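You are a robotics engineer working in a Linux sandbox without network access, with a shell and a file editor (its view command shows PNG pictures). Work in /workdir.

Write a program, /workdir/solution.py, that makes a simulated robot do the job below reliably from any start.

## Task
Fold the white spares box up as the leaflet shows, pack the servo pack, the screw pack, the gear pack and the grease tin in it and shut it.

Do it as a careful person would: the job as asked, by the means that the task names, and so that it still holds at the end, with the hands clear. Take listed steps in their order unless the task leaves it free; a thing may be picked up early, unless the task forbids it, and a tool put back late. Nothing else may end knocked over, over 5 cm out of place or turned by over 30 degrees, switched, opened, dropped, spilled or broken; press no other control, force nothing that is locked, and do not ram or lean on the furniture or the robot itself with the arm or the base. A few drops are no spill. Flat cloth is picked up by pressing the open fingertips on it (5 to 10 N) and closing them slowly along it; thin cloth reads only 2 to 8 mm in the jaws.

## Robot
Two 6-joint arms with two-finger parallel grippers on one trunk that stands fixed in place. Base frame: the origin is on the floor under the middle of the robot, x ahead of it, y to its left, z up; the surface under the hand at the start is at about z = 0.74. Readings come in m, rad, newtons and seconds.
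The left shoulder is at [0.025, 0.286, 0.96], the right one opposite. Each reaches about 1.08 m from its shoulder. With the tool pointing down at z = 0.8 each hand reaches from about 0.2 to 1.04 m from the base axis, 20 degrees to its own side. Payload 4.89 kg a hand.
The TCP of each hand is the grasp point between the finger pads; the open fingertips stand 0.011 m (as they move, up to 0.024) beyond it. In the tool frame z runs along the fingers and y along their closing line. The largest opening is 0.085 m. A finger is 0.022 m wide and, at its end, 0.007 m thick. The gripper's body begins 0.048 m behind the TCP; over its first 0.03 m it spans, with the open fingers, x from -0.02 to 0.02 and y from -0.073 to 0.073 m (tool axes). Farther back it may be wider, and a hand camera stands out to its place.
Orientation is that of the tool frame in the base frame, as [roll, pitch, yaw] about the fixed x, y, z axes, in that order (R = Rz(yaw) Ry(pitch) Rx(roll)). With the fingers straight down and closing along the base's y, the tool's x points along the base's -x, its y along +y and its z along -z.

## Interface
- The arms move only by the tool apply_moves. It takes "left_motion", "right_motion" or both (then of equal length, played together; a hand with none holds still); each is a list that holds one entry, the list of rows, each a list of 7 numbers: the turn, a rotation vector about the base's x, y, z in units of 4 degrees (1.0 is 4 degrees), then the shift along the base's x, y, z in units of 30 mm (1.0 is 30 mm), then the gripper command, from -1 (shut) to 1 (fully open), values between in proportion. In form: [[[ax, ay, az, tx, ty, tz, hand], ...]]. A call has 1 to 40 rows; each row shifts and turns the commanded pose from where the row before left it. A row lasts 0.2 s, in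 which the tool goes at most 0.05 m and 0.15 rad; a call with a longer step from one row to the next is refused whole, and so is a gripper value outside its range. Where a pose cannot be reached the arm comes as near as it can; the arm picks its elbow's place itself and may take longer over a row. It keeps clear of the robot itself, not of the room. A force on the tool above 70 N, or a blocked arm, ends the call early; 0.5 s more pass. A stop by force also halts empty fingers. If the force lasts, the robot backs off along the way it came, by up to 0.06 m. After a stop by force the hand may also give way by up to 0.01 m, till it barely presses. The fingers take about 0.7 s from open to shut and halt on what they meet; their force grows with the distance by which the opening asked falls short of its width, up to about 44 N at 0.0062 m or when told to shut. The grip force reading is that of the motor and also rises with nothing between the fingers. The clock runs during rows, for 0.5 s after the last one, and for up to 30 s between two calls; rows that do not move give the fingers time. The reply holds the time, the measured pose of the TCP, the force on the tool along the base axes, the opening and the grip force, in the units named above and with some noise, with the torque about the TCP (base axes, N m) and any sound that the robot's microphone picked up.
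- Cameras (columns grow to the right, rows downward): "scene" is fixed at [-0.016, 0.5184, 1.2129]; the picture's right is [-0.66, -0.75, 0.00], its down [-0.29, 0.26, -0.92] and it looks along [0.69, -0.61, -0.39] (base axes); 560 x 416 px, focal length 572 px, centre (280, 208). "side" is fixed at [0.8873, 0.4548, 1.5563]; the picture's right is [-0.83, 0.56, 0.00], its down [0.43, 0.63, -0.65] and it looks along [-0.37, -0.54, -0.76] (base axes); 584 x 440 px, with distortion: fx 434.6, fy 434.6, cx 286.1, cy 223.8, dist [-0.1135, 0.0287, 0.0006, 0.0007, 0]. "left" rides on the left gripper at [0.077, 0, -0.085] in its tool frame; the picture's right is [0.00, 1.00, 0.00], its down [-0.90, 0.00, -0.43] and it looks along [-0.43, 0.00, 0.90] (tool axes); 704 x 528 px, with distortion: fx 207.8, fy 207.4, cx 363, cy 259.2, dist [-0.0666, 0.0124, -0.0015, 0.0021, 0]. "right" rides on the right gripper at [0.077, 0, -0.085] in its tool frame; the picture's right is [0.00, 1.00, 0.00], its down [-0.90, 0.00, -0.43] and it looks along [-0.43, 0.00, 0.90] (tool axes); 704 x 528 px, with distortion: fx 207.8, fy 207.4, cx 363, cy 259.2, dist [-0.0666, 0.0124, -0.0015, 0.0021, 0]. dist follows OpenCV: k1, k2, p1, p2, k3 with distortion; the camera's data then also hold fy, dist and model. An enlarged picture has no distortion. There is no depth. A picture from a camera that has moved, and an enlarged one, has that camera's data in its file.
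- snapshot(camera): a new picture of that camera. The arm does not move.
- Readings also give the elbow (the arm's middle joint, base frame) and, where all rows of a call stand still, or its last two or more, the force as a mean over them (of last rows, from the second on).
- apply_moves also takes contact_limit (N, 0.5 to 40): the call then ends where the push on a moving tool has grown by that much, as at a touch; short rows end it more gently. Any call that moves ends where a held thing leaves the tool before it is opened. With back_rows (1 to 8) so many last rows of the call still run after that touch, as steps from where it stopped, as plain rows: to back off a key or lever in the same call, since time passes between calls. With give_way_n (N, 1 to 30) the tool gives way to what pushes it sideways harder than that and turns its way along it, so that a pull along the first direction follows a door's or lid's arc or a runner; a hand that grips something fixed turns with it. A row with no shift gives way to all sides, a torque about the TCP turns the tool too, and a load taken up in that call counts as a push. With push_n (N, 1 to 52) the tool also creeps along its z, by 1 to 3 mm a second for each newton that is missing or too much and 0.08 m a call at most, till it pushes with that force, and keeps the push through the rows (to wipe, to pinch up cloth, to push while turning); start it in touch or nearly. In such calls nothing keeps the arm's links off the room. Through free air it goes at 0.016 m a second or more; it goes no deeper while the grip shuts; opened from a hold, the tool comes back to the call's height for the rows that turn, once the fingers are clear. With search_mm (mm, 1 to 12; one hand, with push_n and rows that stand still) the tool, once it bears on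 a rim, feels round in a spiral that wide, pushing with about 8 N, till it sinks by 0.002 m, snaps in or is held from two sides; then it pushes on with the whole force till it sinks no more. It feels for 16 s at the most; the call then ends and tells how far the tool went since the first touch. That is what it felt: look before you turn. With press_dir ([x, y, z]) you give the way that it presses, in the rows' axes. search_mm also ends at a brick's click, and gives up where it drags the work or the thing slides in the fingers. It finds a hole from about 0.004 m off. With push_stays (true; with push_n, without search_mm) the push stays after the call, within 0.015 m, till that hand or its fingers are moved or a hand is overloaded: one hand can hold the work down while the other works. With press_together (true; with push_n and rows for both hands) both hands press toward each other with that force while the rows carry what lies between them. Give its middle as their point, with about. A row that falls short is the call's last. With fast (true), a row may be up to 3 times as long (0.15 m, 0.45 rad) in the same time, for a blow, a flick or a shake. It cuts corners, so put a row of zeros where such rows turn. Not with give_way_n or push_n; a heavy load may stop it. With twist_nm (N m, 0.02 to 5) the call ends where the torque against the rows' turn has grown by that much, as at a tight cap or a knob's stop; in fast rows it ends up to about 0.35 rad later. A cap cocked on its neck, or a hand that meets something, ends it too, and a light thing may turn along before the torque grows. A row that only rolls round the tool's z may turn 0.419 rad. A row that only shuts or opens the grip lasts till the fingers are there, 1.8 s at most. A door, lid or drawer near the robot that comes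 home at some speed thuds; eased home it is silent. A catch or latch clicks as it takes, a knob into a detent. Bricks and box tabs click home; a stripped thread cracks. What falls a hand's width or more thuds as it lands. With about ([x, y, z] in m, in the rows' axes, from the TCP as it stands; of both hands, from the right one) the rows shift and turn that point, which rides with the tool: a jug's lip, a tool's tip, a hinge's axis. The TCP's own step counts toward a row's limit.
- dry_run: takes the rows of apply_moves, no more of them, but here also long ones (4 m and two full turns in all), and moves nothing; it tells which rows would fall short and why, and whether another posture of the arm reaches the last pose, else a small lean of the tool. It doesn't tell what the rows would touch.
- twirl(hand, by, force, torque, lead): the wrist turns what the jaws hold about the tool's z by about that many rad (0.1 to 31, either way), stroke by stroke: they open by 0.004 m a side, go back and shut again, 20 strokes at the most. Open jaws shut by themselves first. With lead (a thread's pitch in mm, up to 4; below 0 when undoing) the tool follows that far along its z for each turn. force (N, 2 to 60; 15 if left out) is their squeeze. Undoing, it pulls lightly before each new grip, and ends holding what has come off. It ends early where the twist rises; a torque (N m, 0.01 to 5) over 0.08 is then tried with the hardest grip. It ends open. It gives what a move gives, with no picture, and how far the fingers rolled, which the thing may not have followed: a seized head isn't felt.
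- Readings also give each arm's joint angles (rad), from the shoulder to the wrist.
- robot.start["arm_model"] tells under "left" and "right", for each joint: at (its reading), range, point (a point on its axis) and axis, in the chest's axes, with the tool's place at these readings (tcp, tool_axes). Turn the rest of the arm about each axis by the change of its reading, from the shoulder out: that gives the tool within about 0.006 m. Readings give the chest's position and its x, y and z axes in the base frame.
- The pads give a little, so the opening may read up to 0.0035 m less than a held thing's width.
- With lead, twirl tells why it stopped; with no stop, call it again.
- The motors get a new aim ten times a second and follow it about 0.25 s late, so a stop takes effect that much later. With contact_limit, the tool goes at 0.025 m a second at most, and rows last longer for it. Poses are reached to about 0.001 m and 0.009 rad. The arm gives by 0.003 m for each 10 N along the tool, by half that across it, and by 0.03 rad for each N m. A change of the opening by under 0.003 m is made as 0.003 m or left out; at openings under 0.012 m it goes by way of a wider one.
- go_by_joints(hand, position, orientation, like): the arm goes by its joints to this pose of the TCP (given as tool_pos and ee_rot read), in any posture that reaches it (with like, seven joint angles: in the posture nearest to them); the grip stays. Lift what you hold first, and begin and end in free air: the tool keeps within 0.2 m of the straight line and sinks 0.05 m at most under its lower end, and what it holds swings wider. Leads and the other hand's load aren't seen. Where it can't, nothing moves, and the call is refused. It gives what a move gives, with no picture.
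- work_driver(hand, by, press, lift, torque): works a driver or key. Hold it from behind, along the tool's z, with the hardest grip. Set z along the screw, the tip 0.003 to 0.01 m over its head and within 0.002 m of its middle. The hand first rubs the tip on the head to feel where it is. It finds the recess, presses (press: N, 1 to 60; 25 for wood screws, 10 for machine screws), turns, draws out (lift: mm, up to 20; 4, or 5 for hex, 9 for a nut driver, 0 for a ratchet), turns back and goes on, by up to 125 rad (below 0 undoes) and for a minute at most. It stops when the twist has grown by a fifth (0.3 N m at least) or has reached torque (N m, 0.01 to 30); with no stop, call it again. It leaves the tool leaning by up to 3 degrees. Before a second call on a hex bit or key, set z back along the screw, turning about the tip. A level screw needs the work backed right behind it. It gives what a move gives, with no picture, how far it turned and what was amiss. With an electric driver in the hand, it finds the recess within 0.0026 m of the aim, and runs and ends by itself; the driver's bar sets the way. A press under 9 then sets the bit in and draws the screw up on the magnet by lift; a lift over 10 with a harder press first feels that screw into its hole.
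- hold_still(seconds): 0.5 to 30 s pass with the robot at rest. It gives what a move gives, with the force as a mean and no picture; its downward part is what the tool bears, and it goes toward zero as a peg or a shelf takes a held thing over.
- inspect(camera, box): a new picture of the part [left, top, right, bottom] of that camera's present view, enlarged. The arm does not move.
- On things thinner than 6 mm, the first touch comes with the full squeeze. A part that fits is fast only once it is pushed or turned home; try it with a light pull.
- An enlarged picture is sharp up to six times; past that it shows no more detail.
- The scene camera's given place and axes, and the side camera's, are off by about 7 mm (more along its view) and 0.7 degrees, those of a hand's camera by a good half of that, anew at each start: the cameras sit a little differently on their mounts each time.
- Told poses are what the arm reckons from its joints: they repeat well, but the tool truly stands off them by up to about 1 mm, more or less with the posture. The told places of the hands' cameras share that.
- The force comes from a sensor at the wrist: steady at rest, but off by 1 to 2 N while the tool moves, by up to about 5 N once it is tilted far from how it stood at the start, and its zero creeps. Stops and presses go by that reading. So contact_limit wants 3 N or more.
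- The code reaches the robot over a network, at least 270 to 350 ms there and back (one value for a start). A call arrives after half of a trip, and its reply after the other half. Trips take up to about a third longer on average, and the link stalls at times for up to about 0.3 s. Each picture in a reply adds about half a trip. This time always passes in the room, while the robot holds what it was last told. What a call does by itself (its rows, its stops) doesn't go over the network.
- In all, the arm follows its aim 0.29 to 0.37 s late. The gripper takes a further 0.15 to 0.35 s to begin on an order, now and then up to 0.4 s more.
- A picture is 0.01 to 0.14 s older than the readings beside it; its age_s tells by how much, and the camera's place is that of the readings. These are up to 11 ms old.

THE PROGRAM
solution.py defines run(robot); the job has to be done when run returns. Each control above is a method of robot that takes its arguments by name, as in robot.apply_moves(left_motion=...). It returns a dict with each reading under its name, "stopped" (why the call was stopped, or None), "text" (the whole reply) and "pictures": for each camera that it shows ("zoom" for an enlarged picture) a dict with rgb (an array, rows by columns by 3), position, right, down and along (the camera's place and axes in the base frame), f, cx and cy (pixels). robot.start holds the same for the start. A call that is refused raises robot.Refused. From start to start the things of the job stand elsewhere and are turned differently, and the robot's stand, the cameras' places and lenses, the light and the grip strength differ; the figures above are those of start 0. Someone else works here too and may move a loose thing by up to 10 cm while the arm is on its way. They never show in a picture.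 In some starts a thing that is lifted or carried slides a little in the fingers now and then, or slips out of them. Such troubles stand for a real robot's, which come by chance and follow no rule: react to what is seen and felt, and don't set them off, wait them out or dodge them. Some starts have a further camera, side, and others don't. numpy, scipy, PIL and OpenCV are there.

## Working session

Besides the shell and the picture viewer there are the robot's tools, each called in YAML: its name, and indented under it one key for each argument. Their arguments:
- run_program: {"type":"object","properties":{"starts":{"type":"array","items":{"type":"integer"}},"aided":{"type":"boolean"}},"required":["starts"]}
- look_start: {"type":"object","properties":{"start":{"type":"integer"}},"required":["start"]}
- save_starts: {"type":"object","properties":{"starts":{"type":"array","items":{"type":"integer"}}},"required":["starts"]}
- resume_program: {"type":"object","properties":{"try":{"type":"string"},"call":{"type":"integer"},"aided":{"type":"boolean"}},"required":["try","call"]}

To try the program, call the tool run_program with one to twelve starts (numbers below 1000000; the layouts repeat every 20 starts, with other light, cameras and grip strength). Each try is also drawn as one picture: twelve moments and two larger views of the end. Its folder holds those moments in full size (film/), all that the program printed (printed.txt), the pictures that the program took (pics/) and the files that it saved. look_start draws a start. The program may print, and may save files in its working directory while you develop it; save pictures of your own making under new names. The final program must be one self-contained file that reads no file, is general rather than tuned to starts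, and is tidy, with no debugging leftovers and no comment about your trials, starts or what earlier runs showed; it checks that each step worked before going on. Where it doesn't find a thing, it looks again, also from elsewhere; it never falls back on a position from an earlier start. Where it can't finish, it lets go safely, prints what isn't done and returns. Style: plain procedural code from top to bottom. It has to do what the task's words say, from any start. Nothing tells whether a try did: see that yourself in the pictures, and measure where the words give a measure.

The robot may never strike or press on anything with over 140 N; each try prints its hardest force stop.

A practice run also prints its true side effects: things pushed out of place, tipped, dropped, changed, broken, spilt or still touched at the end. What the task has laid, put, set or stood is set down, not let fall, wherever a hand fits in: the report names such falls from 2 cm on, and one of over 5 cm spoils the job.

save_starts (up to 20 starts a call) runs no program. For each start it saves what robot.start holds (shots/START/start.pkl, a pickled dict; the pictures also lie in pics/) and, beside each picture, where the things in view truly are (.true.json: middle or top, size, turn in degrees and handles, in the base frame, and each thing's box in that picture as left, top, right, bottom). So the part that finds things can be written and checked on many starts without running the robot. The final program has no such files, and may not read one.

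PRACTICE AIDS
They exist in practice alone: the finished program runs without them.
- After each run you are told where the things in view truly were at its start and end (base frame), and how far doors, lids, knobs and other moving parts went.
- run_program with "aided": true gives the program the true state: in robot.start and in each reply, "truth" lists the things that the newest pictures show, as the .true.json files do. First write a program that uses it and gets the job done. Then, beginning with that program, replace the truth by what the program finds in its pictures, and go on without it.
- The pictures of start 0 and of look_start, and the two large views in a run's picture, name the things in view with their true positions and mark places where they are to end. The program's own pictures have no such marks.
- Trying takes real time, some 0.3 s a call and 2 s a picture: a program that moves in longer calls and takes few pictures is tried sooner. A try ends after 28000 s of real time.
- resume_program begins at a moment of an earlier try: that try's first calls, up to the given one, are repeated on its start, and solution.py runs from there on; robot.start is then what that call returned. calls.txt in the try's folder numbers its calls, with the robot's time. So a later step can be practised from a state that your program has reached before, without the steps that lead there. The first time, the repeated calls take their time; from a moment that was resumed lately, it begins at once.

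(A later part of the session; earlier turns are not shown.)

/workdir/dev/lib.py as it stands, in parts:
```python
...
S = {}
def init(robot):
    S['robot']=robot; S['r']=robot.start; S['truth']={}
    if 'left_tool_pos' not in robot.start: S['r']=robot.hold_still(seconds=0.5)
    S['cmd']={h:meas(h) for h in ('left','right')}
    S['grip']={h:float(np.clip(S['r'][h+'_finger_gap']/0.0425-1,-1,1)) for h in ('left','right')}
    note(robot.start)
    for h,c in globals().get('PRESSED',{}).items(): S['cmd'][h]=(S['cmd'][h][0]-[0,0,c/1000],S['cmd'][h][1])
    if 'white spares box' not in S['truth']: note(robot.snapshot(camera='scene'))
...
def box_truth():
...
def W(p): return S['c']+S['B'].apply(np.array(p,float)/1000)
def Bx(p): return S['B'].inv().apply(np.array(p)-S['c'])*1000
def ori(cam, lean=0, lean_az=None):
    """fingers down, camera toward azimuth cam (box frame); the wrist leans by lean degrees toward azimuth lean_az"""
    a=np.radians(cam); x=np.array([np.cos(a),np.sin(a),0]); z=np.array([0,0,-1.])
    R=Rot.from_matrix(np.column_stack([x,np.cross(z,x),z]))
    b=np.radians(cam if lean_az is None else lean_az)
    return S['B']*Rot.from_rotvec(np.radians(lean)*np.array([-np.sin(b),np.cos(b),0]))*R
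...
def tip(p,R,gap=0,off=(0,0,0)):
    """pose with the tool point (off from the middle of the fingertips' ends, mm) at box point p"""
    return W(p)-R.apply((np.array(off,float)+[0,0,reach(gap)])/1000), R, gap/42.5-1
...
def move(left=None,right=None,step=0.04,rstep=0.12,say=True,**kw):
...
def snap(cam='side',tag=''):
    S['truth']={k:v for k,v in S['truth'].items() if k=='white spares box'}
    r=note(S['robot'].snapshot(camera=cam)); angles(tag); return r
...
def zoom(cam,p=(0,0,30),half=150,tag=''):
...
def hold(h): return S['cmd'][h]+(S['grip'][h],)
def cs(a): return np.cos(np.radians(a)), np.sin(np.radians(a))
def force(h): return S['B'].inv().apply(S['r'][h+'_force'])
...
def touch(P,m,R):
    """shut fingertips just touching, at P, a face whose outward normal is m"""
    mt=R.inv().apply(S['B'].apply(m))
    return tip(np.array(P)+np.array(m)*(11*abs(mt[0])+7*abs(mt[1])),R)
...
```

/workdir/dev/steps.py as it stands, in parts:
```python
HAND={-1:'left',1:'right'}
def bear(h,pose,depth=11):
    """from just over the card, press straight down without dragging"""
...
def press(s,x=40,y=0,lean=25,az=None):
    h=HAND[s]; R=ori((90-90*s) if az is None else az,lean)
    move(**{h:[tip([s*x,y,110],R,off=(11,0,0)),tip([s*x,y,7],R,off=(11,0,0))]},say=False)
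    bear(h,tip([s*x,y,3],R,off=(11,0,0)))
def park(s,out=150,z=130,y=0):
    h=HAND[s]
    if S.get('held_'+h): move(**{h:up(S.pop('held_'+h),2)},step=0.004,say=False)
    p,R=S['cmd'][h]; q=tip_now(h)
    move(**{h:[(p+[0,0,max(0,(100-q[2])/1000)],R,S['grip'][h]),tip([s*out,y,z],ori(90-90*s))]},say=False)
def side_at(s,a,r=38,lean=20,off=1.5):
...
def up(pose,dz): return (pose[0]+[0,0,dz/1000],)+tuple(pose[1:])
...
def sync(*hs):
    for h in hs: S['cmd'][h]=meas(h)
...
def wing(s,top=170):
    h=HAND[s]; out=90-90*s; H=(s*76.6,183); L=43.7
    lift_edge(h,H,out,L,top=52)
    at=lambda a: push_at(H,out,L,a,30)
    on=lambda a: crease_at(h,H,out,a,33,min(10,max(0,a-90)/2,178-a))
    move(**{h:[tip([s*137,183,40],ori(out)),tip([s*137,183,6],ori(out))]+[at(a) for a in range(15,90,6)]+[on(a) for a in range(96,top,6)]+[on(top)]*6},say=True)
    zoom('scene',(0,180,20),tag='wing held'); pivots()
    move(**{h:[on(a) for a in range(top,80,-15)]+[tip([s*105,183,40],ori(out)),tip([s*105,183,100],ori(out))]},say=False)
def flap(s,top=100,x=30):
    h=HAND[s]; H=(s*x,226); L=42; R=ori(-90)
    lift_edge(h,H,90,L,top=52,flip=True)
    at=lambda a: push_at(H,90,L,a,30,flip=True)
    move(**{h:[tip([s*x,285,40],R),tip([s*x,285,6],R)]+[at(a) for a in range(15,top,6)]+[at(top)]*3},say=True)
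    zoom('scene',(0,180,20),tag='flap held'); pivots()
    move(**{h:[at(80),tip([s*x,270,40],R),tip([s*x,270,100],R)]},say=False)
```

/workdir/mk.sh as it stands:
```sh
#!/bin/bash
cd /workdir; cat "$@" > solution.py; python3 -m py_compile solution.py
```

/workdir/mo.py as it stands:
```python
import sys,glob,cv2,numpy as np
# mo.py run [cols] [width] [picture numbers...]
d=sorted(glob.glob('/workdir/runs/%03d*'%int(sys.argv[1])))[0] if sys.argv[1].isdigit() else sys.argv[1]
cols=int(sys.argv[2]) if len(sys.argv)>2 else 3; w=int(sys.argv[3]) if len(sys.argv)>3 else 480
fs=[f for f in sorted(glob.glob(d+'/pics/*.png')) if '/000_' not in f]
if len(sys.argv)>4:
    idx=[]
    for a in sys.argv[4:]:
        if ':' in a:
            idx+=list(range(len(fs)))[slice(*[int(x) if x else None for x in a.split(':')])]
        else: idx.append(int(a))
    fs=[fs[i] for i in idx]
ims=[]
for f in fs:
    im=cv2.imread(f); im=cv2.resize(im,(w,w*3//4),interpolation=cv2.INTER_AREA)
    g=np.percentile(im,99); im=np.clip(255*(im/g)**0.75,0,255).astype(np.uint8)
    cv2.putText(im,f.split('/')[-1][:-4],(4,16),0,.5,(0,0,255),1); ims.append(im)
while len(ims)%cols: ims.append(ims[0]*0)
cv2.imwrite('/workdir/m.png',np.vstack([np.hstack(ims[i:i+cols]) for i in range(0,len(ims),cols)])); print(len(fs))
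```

resume_program:
  try: "runs/022_start4"
  call: 124
  aided: true

```text
start 4: the program ran to its end; ended at 307 s after 10 calls; force stops 0; side effects: none; picture: runs/024_start4/film.png
truly, at the start (base frame, m): white spares box middle [0.596, 0.05, 0.741], turned -87.0 degrees; servo pack middle [0.601, 0.328, 0.75], turned -13.0 degrees; white spares box inside top [0.598, 0.05, 0.743], turned -87.0 degrees; screw pack middle [0.611, -0.168, 0.748], turned -135.0 degrees; gear pack middle [0.594, 0.233, 0.748], turned -25.0 degrees; grease tin middle [0.792, -0.189, 0.748], turned -159.0 degrees; white spares box left front ear middle [0.504, 0.153, 0.741], turned to -0.0 degrees (shut 90.0, open 0.0); white spares box right front ear middle [0.514, -0.06, 0.741], turned to -0.0 degrees (shut 90.0, open 0.0); white spares box left side middle [0.592, 0.157, 0.741], turned to -0.0 degrees (shut 90.0, open 0.0); white spares box right side middle [0.601, -0.057, 0.741], turned to -0.0 degrees (shut 90.0, open 0.0); white spares box left back ear middle [0.678, 0.161, 0.741], turned to 0.0 degrees (shut 90.0, open 0.0); white spares box right back ear middle [0.688, -0.053, 0.741], turned to 0.0 degrees (shut 90.0, open 0.0); white spares box front wall middle [0.509, 0.046, 0.741], turned to -0.0 degrees (shut 90.0, open 0.0); white spares box wall top middle [0.48, 0.045, 0.741], turned to -0.0 degrees (shut 90.0, open 0.0); white spares box inner wall middle [0.452, 0.044, 0.741], turned to -0.0 degrees (shut 90.0, open 0.0); white spares box back wall middle [0.684, 0.054, 0.741], turned to -0.0 degrees (shut 90.0, open 0.0)
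truly, at the end (base frame, m): white spares box middle [0.593, 0.05, 0.742], turned -89.0 degrees; servo pack middle [0.601, 0.328, 0.75], turned -13.0 degrees; white spares box inside top [0.594, 0.05, 0.743], turned -89.0 degrees; screw pack middle [0.611, -0.168, 0.748], turned -135.0 degrees; gear pack middle [0.594, 0.233, 0.748], turned -25.0 degrees; grease tin middle [0.792, -0.189, 0.748], turned -159.0 degrees; white spares box left side middle [0.591, 0.132, 0.767], turned to 88.9 degrees (shut 90.0, open 0.0); white spares box left back ear middle [0.653, 0.105, 0.768], turned to 84.0 degrees (shut 90.0, open 0.0); white spares box inner wall middle [0.538, 0.048, 0.77], turned to 108.9 degrees (shut 90.0, open 0.0); white spares box left front ear middle [0.533, 0.101, 0.768], turned to 89.6 degrees (shut 90.0, open 0.0); white spares box wall top middle [0.534, 0.048, 0.794], turned to 69.6 degrees (shut 90.0, open 0.0); white spares box front wall middle [0.531, 0.048, 0.767], turned to 89.8 degrees (shut 90.0, open 0.0); white spares box back wall middle [0.68, 0.052, 0.742], turned to -0.1 degrees (shut 90.0, open 0.0); white spares box right back ear middle [0.657, -0.003, 0.768], turned to 80.2 degrees (shut 90.0, open 0.0); white spares box right front ear middle [0.536, -0.005, 0.768], turned to 89.6 degrees (shut 90.0, open 0.0); white spares box right side middle [0.595, -0.032, 0.767], turned to 88.9 degrees (shut 90.0, open 0.0)
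truly, parts that move: white spares box left front ear turns from 90 (shut) to 0 (open) degrees: -0 at the start, -0 to 89.6 on the way, 89.6 at the end; white spares box right front ear turns from 90 (shut) to 0 (open) degrees: -0 at the start, -0 to 89.6 on the way, 89.6 at the end; white spares box left side turns from 90 (shut) to 0 (open) degrees: -0 at the start, -0 to 88.9 on the way, 88.9 at the end; white spares box right side turns from 90 (shut) to 0 (open) degrees: -0 at the start, -0 to 88.9 on the way, 88.9 at the end; white spares box left back ear turns from 90 (shut) to 0 (open) degrees: 0 at the start, 0 to 84 on the way, 84 at the end; white spares box right back ear turns from 90 (shut) to 0 (open) degrees: 0 at the start, 0 to 80.2 on the way, 80.2 at the end; white spares box front wall turns from 90 (shut) to 0 (open) degrees: -0 at the start, -0 to 89.8 on the way, 89.8 at the end; white spares box wall top turns from 90 (shut) to 0 (open) degrees: -0 at the start, -0 to 69.6 on the way, 69.6 at the end
  t=302.6 r tip [-30.2   9.8  15.5] err [-0.1 -0.2  0.5] rot 0.2 F [-0.2 -0.1 -0.3] gap 60.0 
#4  box [0.593, 0.05] -89.0 0 bw=-0 fw=90 iw=109 lbe=84 lfe=90 ls=89 rbe=80 rfe=90 rs=89 wt=70
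#6  box [0.593, 0.05] -89.0 0 bw=-0 fw=90 iw=109 lbe=84 lfe=90 ls=89 rbe=80 rfe=90 rs=89 wt=70
#8  box [0.593, 0.05] -89.0 0 bw=-0 fw=90 iw=109 lbe=84 lfe=90 ls=89 rbe=80 rfe=90 rs=89 wt=70
#10  box [0.593, 0.05] -89.0 0 bw=-0 fw=90 iw=109 lbe=84 lfe=90 ls=89 rbe=80 rfe=90 rs=89 wt=70
left side [-81.4   0.2   2. ] [-82.4   0.2  27. ] 88.9 []
left back ear [-82.   58.2  28. ] [-53.9  61.5  28. ] 84.0 [array([-31.9,  63. ,  18. ])]
inner wall [  0.3 -55.8  55. ] [  0.4 -54.8  30. ] 108.9 [array([  0.4, -53.8,  13. ])]
left front ear [-81.7 -57.8  28. ] [-52.7 -58.5  28. ] 89.6 [array([-29.7, -59.1,  18. ])]
wall top [  0.2 -61.8  52. ] [  0.3 -58.8  54. ] 69.6 []
front wall [  0.2 -61.8   1. ] [  0.2 -61.8  27. ] 89.8 []
back wall [ 0.1 61.3  2. ] [-0.3 87.3  2. ] -0.1 []
right back ear [82.1 58.3 28. ] [54.2 63.  28. ] 80.2 [array([32.2, 66.5, 24. ])]
right front ear [ 82.3 -57.7  28. ] [ 53.3 -58.   28. ] 89.6 [array([ 30.3, -58.5,  24. ])]
right side [81.7  0.3  2. ] [81.7  0.3 27. ] 88.9 []
```

```bash
cd /workdir; python3 mo.py 24 2 800 -7 -5 -3 -1
```

```text
4
```

View /workdir/m.png

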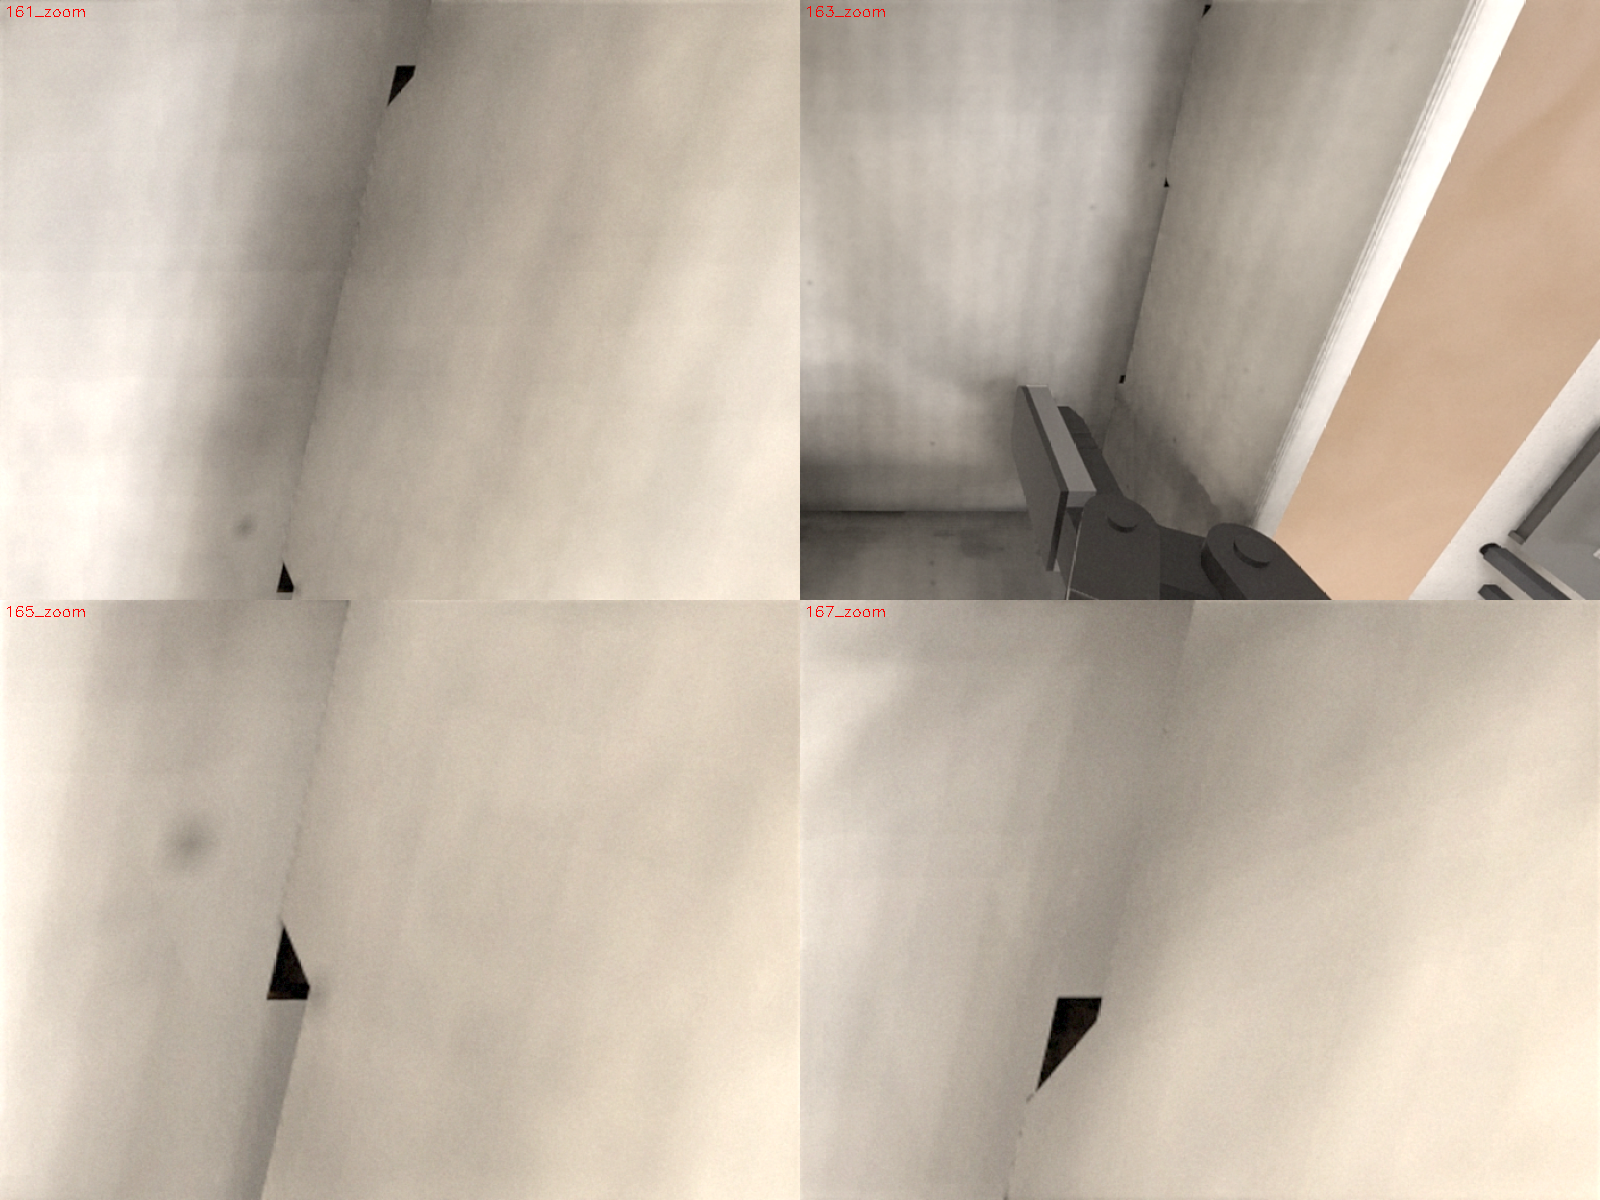

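```bash
cd /workdir; cat > dev/e1.py <<'EOF'
def exact():
    T=S['truth']; print('     ',{k:T[k]['now'] for k in ('front wall','wall top','inner wall') if k in T}, 'grip force',S['r']['left_finger_force'])
def run(robot):
    init(robot); box_truth()
    R=ori(0,10); x=45
    move(right=[tip([x,-58,100],R),tip([x,-58,62],R),tip([x,-58,62],R)],say=False); sync('right')
    move(right=tip([x,-58,58],R),say=False); bear('right',tip([x,-58,57],R),12); zoom('scene',(0,-60,30),tag='pressing'); exact()
    L=ori(180)
    for g in (11,7,3,0,11,20):
        move(left=[tip([-35,-58.5,10],L,9)[:2]+(g/42.5-1,)]*5); zoom('scene',(0,-60,30),tag='gap %d'%g); exact()
    print(S['r']['text'][-700:]); print(list(S['r'].keys()))
EOF
./mk.sh dev/lib.py dev/steps.py dev/e1.py
```

```text
(no output)
```

resume_program:
  try: "runs/022_start4"
  call: 124
  aided: true

```text
start 4: the program ran to its end; ended at 325 s after 18 calls; force stops 0; side effects: wb box roll is still touched; picture: runs/025_start4/film.png
truly, at the start (base frame, m): white spares box middle [0.596, 0.05, 0.741], turned -87.0 degrees; servo pack middle [0.601, 0.328, 0.75], turned -13.0 degrees; white spares box inside top [0.598, 0.05, 0.743], turned -87.0 degrees; screw pack middle [0.611, -0.168, 0.748], turned -135.0 degrees; gear pack middle [0.594, 0.233, 0.748], turned -25.0 degrees; grease tin middle [0.792, -0.189, 0.748], turned -159.0 degrees; white spares box left front ear middle [0.504, 0.153, 0.741], turned to -0.0 degrees (shut 90.0, open 0.0); white spares box right front ear middle [0.514, -0.06, 0.741], turned to -0.0 degrees (shut 90.0, open 0.0); white spares box left side middle [0.592, 0.157, 0.741], turned to -0.0 degrees (shut 90.0, open 0.0); white spares box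 right side middle [0.601, -0.057, 0.741], turned to -0.0 degrees (shut 90.0, open 0.0); white spares box left back ear middle [0.678, 0.161, 0.741], turned to 0.0 degrees (shut 90.0, open 0.0); white spares box right back ear middle [0.688, -0.053, 0.741], turned to 0.0 degrees (shut 90.0, open 0.0); white spares box front wall middle [0.509, 0.046, 0.741], turned to -0.0 degrees (shut 90.0, open 0.0); white spares box wall top middle [0.48, 0.045, 0.741], turned to -0.0 degrees (shut 90.0, open 0.0); white spares box inner wall middle [0.452, 0.044, 0.741], turned to -0.0 degrees (shut 90.0, open 0.0); white spares box back wall middle [0.684, 0.054, 0.741], turned to -0.0 degrees (shut 90.0, open 0.0)
truly, at the end (base frame, m): white spares box middle [0.592, 0.049, 0.742], turned -89.0 degrees; servo pack middle [0.601, 0.328, 0.75], turned -13.0 degrees; white spares box inside top [0.594, 0.049, 0.743], turned -89.0 degrees; screw pack middle [0.611, -0.168, 0.748], turned -135.0 degrees; gear pack middle [0.594, 0.233, 0.748], turned -25.0 degrees; grease tin middle [0.792, -0.189, 0.748], turned -159.0 degrees; white spares box left front ear middle [0.532, 0.101, 0.768], turned to 89.6 degrees (shut 90.0, open 0.0); white spares box inner wall middle [0.537, 0.048, 0.768], turned to 94.9 degrees (shut 90.0, open 0.0); white spares box front wall middle [0.53, 0.048, 0.767], turned to 89.5 degrees (shut 90.0, open 0.0); white spares box wall top middle [0.533, 0.048, 0.793], turned to 84.3 degrees (shut 90.0, open 0.0); white spares box right front ear middle [0.535, -0.005, 0.768], turned to 89.6 degrees (shut 90.0, open 0.0); white spares box left side middle [0.59, 0.131, 0.767], turned to 88.9 degrees (shut 90.0, open 0.0); white spares box right side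 middle [0.594, -0.033, 0.767], turned to 88.9 degrees (shut 90.0, open 0.0); white spares box left back ear middle [0.652, 0.104, 0.768], turned to 83.9 degrees (shut 90.0, open 0.0); white spares box right back ear middle [0.656, -0.003, 0.768], turned to 80.2 degrees (shut 90.0, open 0.0); white spares box back wall middle [0.679, 0.051, 0.742], turned to -0.3 degrees (shut 90.0, open 0.0)
truly, parts that move: white spares box left front ear turns from 90 (shut) to 0 (open) degrees: -0 at the start, -0 to 89.6 on the way, 89.6 at the end; white spares box right front ear turns from 90 (shut) to 0 (open) degrees: -0 at the start, -0 to 89.6 on the way, 89.6 at the end; white spares box left side turns from 90 (shut) to 0 (open) degrees: -0 at the start, -0 to 88.9 on the way, 88.9 at the end; white spares box right side turns from 90 (shut) to 0 (open) degrees: -0 at the start, -0 to 88.9 on the way, 88.9 at the end; white spares box left back ear turns from 90 (shut) to 0 (open) degrees: 0 at the start, 0 to 84 on the way, 83.9 at the end; white spares box right back ear turns from 90 (shut) to 0 (open) degrees: 0 at the start, 0 to 80.2 on the way, 80.2 at the end; white spares box front wall turns from 90 (shut) to 0 (open) degrees: -0 at the start, -0 to 90 on the way, 89.5 at the end; white spares box wall top turns from 90 (shut) to 0 (open) degrees: -0 at the start, -0 to 84.3 on the way, 84.3 at the end
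5] rot 0.1 F [ 0.6 -2.  -0.3] gap 10.8 
#9 gap 7 box [0.592, 0.05] -88.0 0 bw=-0 fw=90 iw=108 lbe=84 lfe=90 ls=89 lid=0 rbe=80 rs=89 wt=70
      {'front wall': 89.8, 'wall top': 70.4, 'inner wall': 107.9} grip force 10.0
  t=316.6 l tip [-35.  -58.7  10.5] err [-0.  -0.2  0.5] rot 0.1 F [-0.2  1.6 -0.2] gap 10.8 
#11 gap 3 box [0.592, 0.049] -89.0 0 bw=-0 fw=90 iw=108 lbe=84 lfe=90 ls=89 lid=0 rbe=80 rs=89 wt=70
      {'front wall': 89.8, 'wall top': 70.4, 'inner wall': 107.9} grip force 9.6
  t=319.3 l tip [-34.9 -59.1  10.3] err [ 0.1 -0.6  0.3] rot 0.0 F [0.6 0.6 0.1] gap 9.2 
#13 gap 0 box [0.592, 0.049] -89.0 0 bw=-0 fw=90 iw=105 lbe=84 lfe=90 ls=89 lid=0 rbe=80 rs=89 wt=76
      {'front wall': 90.0, 'wall top': 75.5, 'inner wall': 104.8} grip force 16.4
  >> heard: click, click
  t=321.9 l tip [-35.2 -58.3  10.5] err [-0.2  0.2  0.5] rot 0.1 F [-0.2  0.5  0.1] gap 11.2 
#15 gap 11 box [0.592, 0.049] -89.0 0 bw=-0 fw=90 iw=95 lbe=84 lfe=90 ls=89 rbe=80 rfe=90 rs=89 wt=84
      {'front wall': 89.5, 'wall top': 84.2, 'inner wall': 94.9} grip force 0.0
  t=324.6 l tip [-35.1 -58.5  10.9] err [-0.1 -0.   0.7] rot 0.1 F [ 0.   0.4 -0.2] gap 20.0 
#17 gap 20 box [0.592, 0.049] -89.0 0 bw=-0 fw=90 iw=95 lbe=84 lfe=90 ls=89 rbe=80 rfe=90 rs=89 wt=84
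      {'front wall': 89.5, 'wall top': 84.3, 'inner wall': 94.9} grip force 0.0
 0.22, -0.19]
left_torque: [-0.01, 0.05, 0.01]
left_finger_gap: 0.02
left_finger_force: 0.0
left_joint angles: [0.386, 0.546, 0.0, 1.922, 2.468, 1.571, -1.162]
left_elbow: [0.2619, 0.331, 1.3231]
right_tool_pos: [0.5366, -0.0012, 0.8192]
right_ee_rot: [-3.133, 0.171, -1.546]
right_force: [0.1, 1.1, 20.6]
right_mean force: [0.11, 1.2, 20.58]
right_torque: [-0.16, 0.01, 0.01]
right_finger_gap: 0.0
right_finger_force: 10.1
right_joint angles: [0.449, 0.531, 0.0, 1.824, 2.435, 1.417, -1.14]
right_elbow: [0.251, -0.32, 1.3261]
left joints allow a turn about the tool's z of: [1.745, -4.189]
chest position: [-0.0004, -0.0, 0.96]
chest axes: [[1.0, 0.0, 0.0004], [0.0, 1.0, 0.0], [-0.0004, 0.0, 1.0]]
['stopped', 'text', 'time_s', 'left_tool_pos', 'left_ee_rot', 'left_force', 'left_mean force', 'left_torque', 'left_finger_gap', 'left_finger_force', 'left_joint angles', 'left_elbow', 'right_tool_pos', 'right_ee_rot', 'right_force', 'right_mean force', 'right_torque', 'right_finger_gap', 'right_finger_force', 'right_joint angles', 'right_elbow', "left joints allow a turn about the tool's z of", 'chest position', 'chest axes', 'truth', 'pictures']
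```

```bash
cd /workdir; cat >> dev/steps.py <<'EOF'

def hold_front(s,x=35,z=25):
    h=HAND[s]; R=ori(90-90*s); at=lambda z,g: tip([s*x,-58.5,z],R,g)
    move(**{h:[at(100,30),at(100,30),at(70,30)]},say=False); sync(h)
    move(**{h:[at(z,30)]+[at(z,9)[:2]+(-1,)]*3})
    return at(z,9)[:2]+(-1,)
def let_go_front(s):
    h=HAND[s]; p,R,g=hold(h)
    move(**{h:[(p,R,-0.3)]*3+[up((p,R,-0.3),70)]},say=False)
def swung(pose,a,H=(0,61.5,1.5)):
    Q=Rot.from_rotvec(S['B'].apply([-np.radians(a),0,0])); c=W(H)
    return c+Q.apply(pose[0]-c),Q*pose[1],pose[2]
def rock(s,top=50):
    h=HAND[s]; p=hold(h)
    move(**{h:[swung(p,a) for a in range(0,top+1,5)]+[swung(p,top)]*3}); zoom('scene',(0,100,50),200,tag='rocked')
    move(**{h:[swung(p,a) for a in range(top,-1,-5)]}); zoom('scene',(0,100,50),200,tag='down')
def chain(b,t,f,v,rho=0):
    """a point on the lid (v from its hinge) or flap (rho) and the outer normal there"""
    d=lambda a: np.array([0,*cs(a)])
    P=np.array([0,61.5,1.5])+51.5*d(b)+v*d(b+t)+rho*d(b+t+f); m=d(b+t+f*(rho>0)-90)
    return P+1.5*m,m
def lid_at(s,b,t,x=30,v=100):
    P,m=chain(b,t,0,v)
    return touch(P+[s*x,0,0],m if b+t>90 else np.array([0,1.,0]),ori(90-90*s))
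def raise_lid(s,top=35):
    h=HAND[s]; first=tip([s*30,255,45],ori(90-90*s))
    move(**{h:[up(first,100),first]},say=False)
    move(**{h:[lid_at(s,b,0) for b in range(20,61,5)]}); zoom('scene',(0,100,50),200,tag='60')
    move(**{h:[lid_at(s,b,0) for b in range(60,91,5)]}); zoom('scene',(0,100,50),200,tag='90')
    move(**{h:[lid_at(s,90,t) for t in range(0,top+1,5)]}); zoom('scene',(0,100,50),200,tag='lid')
    move(**{h:[lid_at(s,90,t) for t in range(top,0,-10)]+[lid_at(s,b,10) for b in range(80,39,-10)]+[up(lid_at(s,40,10),110)]}); zoom('scene',(0,100,50),200,tag='free')
ITEMS={'servo pack':(-1,52,20,(-27,-24)),'screw pack':(1,46,17,(-28,24)),'gear pack':(-1,42,17,(33,-24)),'grease tin':(1,39,17,(33,24))}
def pack(name):
    s,L,H,(x,y)=ITEMS[name]; h=HAND[s]; t=S['things'][name]; P=Bx(t['centre'])
    yaw=t['yaw']-S['B'].as_euler('xyz',degrees=True)[2]
    cam=-90+((yaw+90)%180-90 if name!='grease tin' else 0); R=ori(cam)
    at=lambda z,g: tip([P[0],P[1],z],R,g)
    move(**{h:[at(130,L+24),at(40,L+24)]},say=False); sync(h); f0=force(h)
    move(**{h:[at(7,L+24)]+[at(7,L)[:2]+((L-8)/42.5-1,)]*4}); g=S['grip'][h]
    move(**{h:[at(40,L)[:2]+(g,)]*6}); print('   weight',(force(h)-f0).round(2))
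    to=lambda z,w=L: tip([x,y,z],ori(-90),w)[:2]
    move(**{h:[at(110,L)[:2]+(g,),to(110)+(g,),to(70)+(g,)]},say=False); sync(h)
    move(**{h:[to(11)+(g,)]},step=0.01)
    move(**{h:[to(11)+((L+7)/42.5-1,)]*3+[to(110)+((L+7)/42.5-1,)]})
    move(**{h:[tip([s*170,-30,130],ori(-90),60)]},say=False)
EOF
python3 - <<'EOF'
s=open('/workdir/dev/steps.py').read()
s=s.replace("tip([s*out,y,z],ori(90-90*s))]},say=False)","tip([s*out,y,z],ori(90-90*s))]},say=False); sync(h)")
open('/workdir/dev/steps.py','w').write(s)
EOF
cat > dev/e1.py <<'EOF'
def run(robot):
    init(robot); box_truth()
    move(right=up(hold('right'),30),say=False); park(1)
    R=ori(180); at=lambda y,z,g: tip([-35,-58.5+y,z],R,g)
    move(left=[at(0,25,20)]+[at(0,25,9)[:2]+(-1,)]*3+[at(-45,26,9)[:2]+(-1,),at(-45,25,9)[:2]+(-1,)]+[at(-45,25,30)]*3+[at(-45,100,30)],say=False)
    park(-1,y=170); zoom('scene',(0,100,30),200,tag='moved'); box_truth()
    press(-1,20,180); wing(1,174); park(1,y=170); park(-1,y=170); box_truth(); press(1,20,180); wing(-1,174); park(-1,y=170); park(1,y=170); box_truth(); press(-1,35,170); flap(1); park(1,y=170); park(-1,y=170)
    zoom('scene',(0,100,20),200,tag='creased'); box_truth()
    hold_front(-1); rock(-1); raise_lid(1); let_go_front(-1); park(-1,y=-50); park(1,y=-50)
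    snap('scene'); box_truth(); S['things']=dict(S['truth'])
    for n in ITEMS: pack(n)
    zoom('side',(0,50,20),200,tag='packed')
EOF
./mk.sh dev/lib.py dev/steps.py dev/e1.py; tail -1 runs/025_start4/calls.txt
```

```text
142 324.9 s inspect
```

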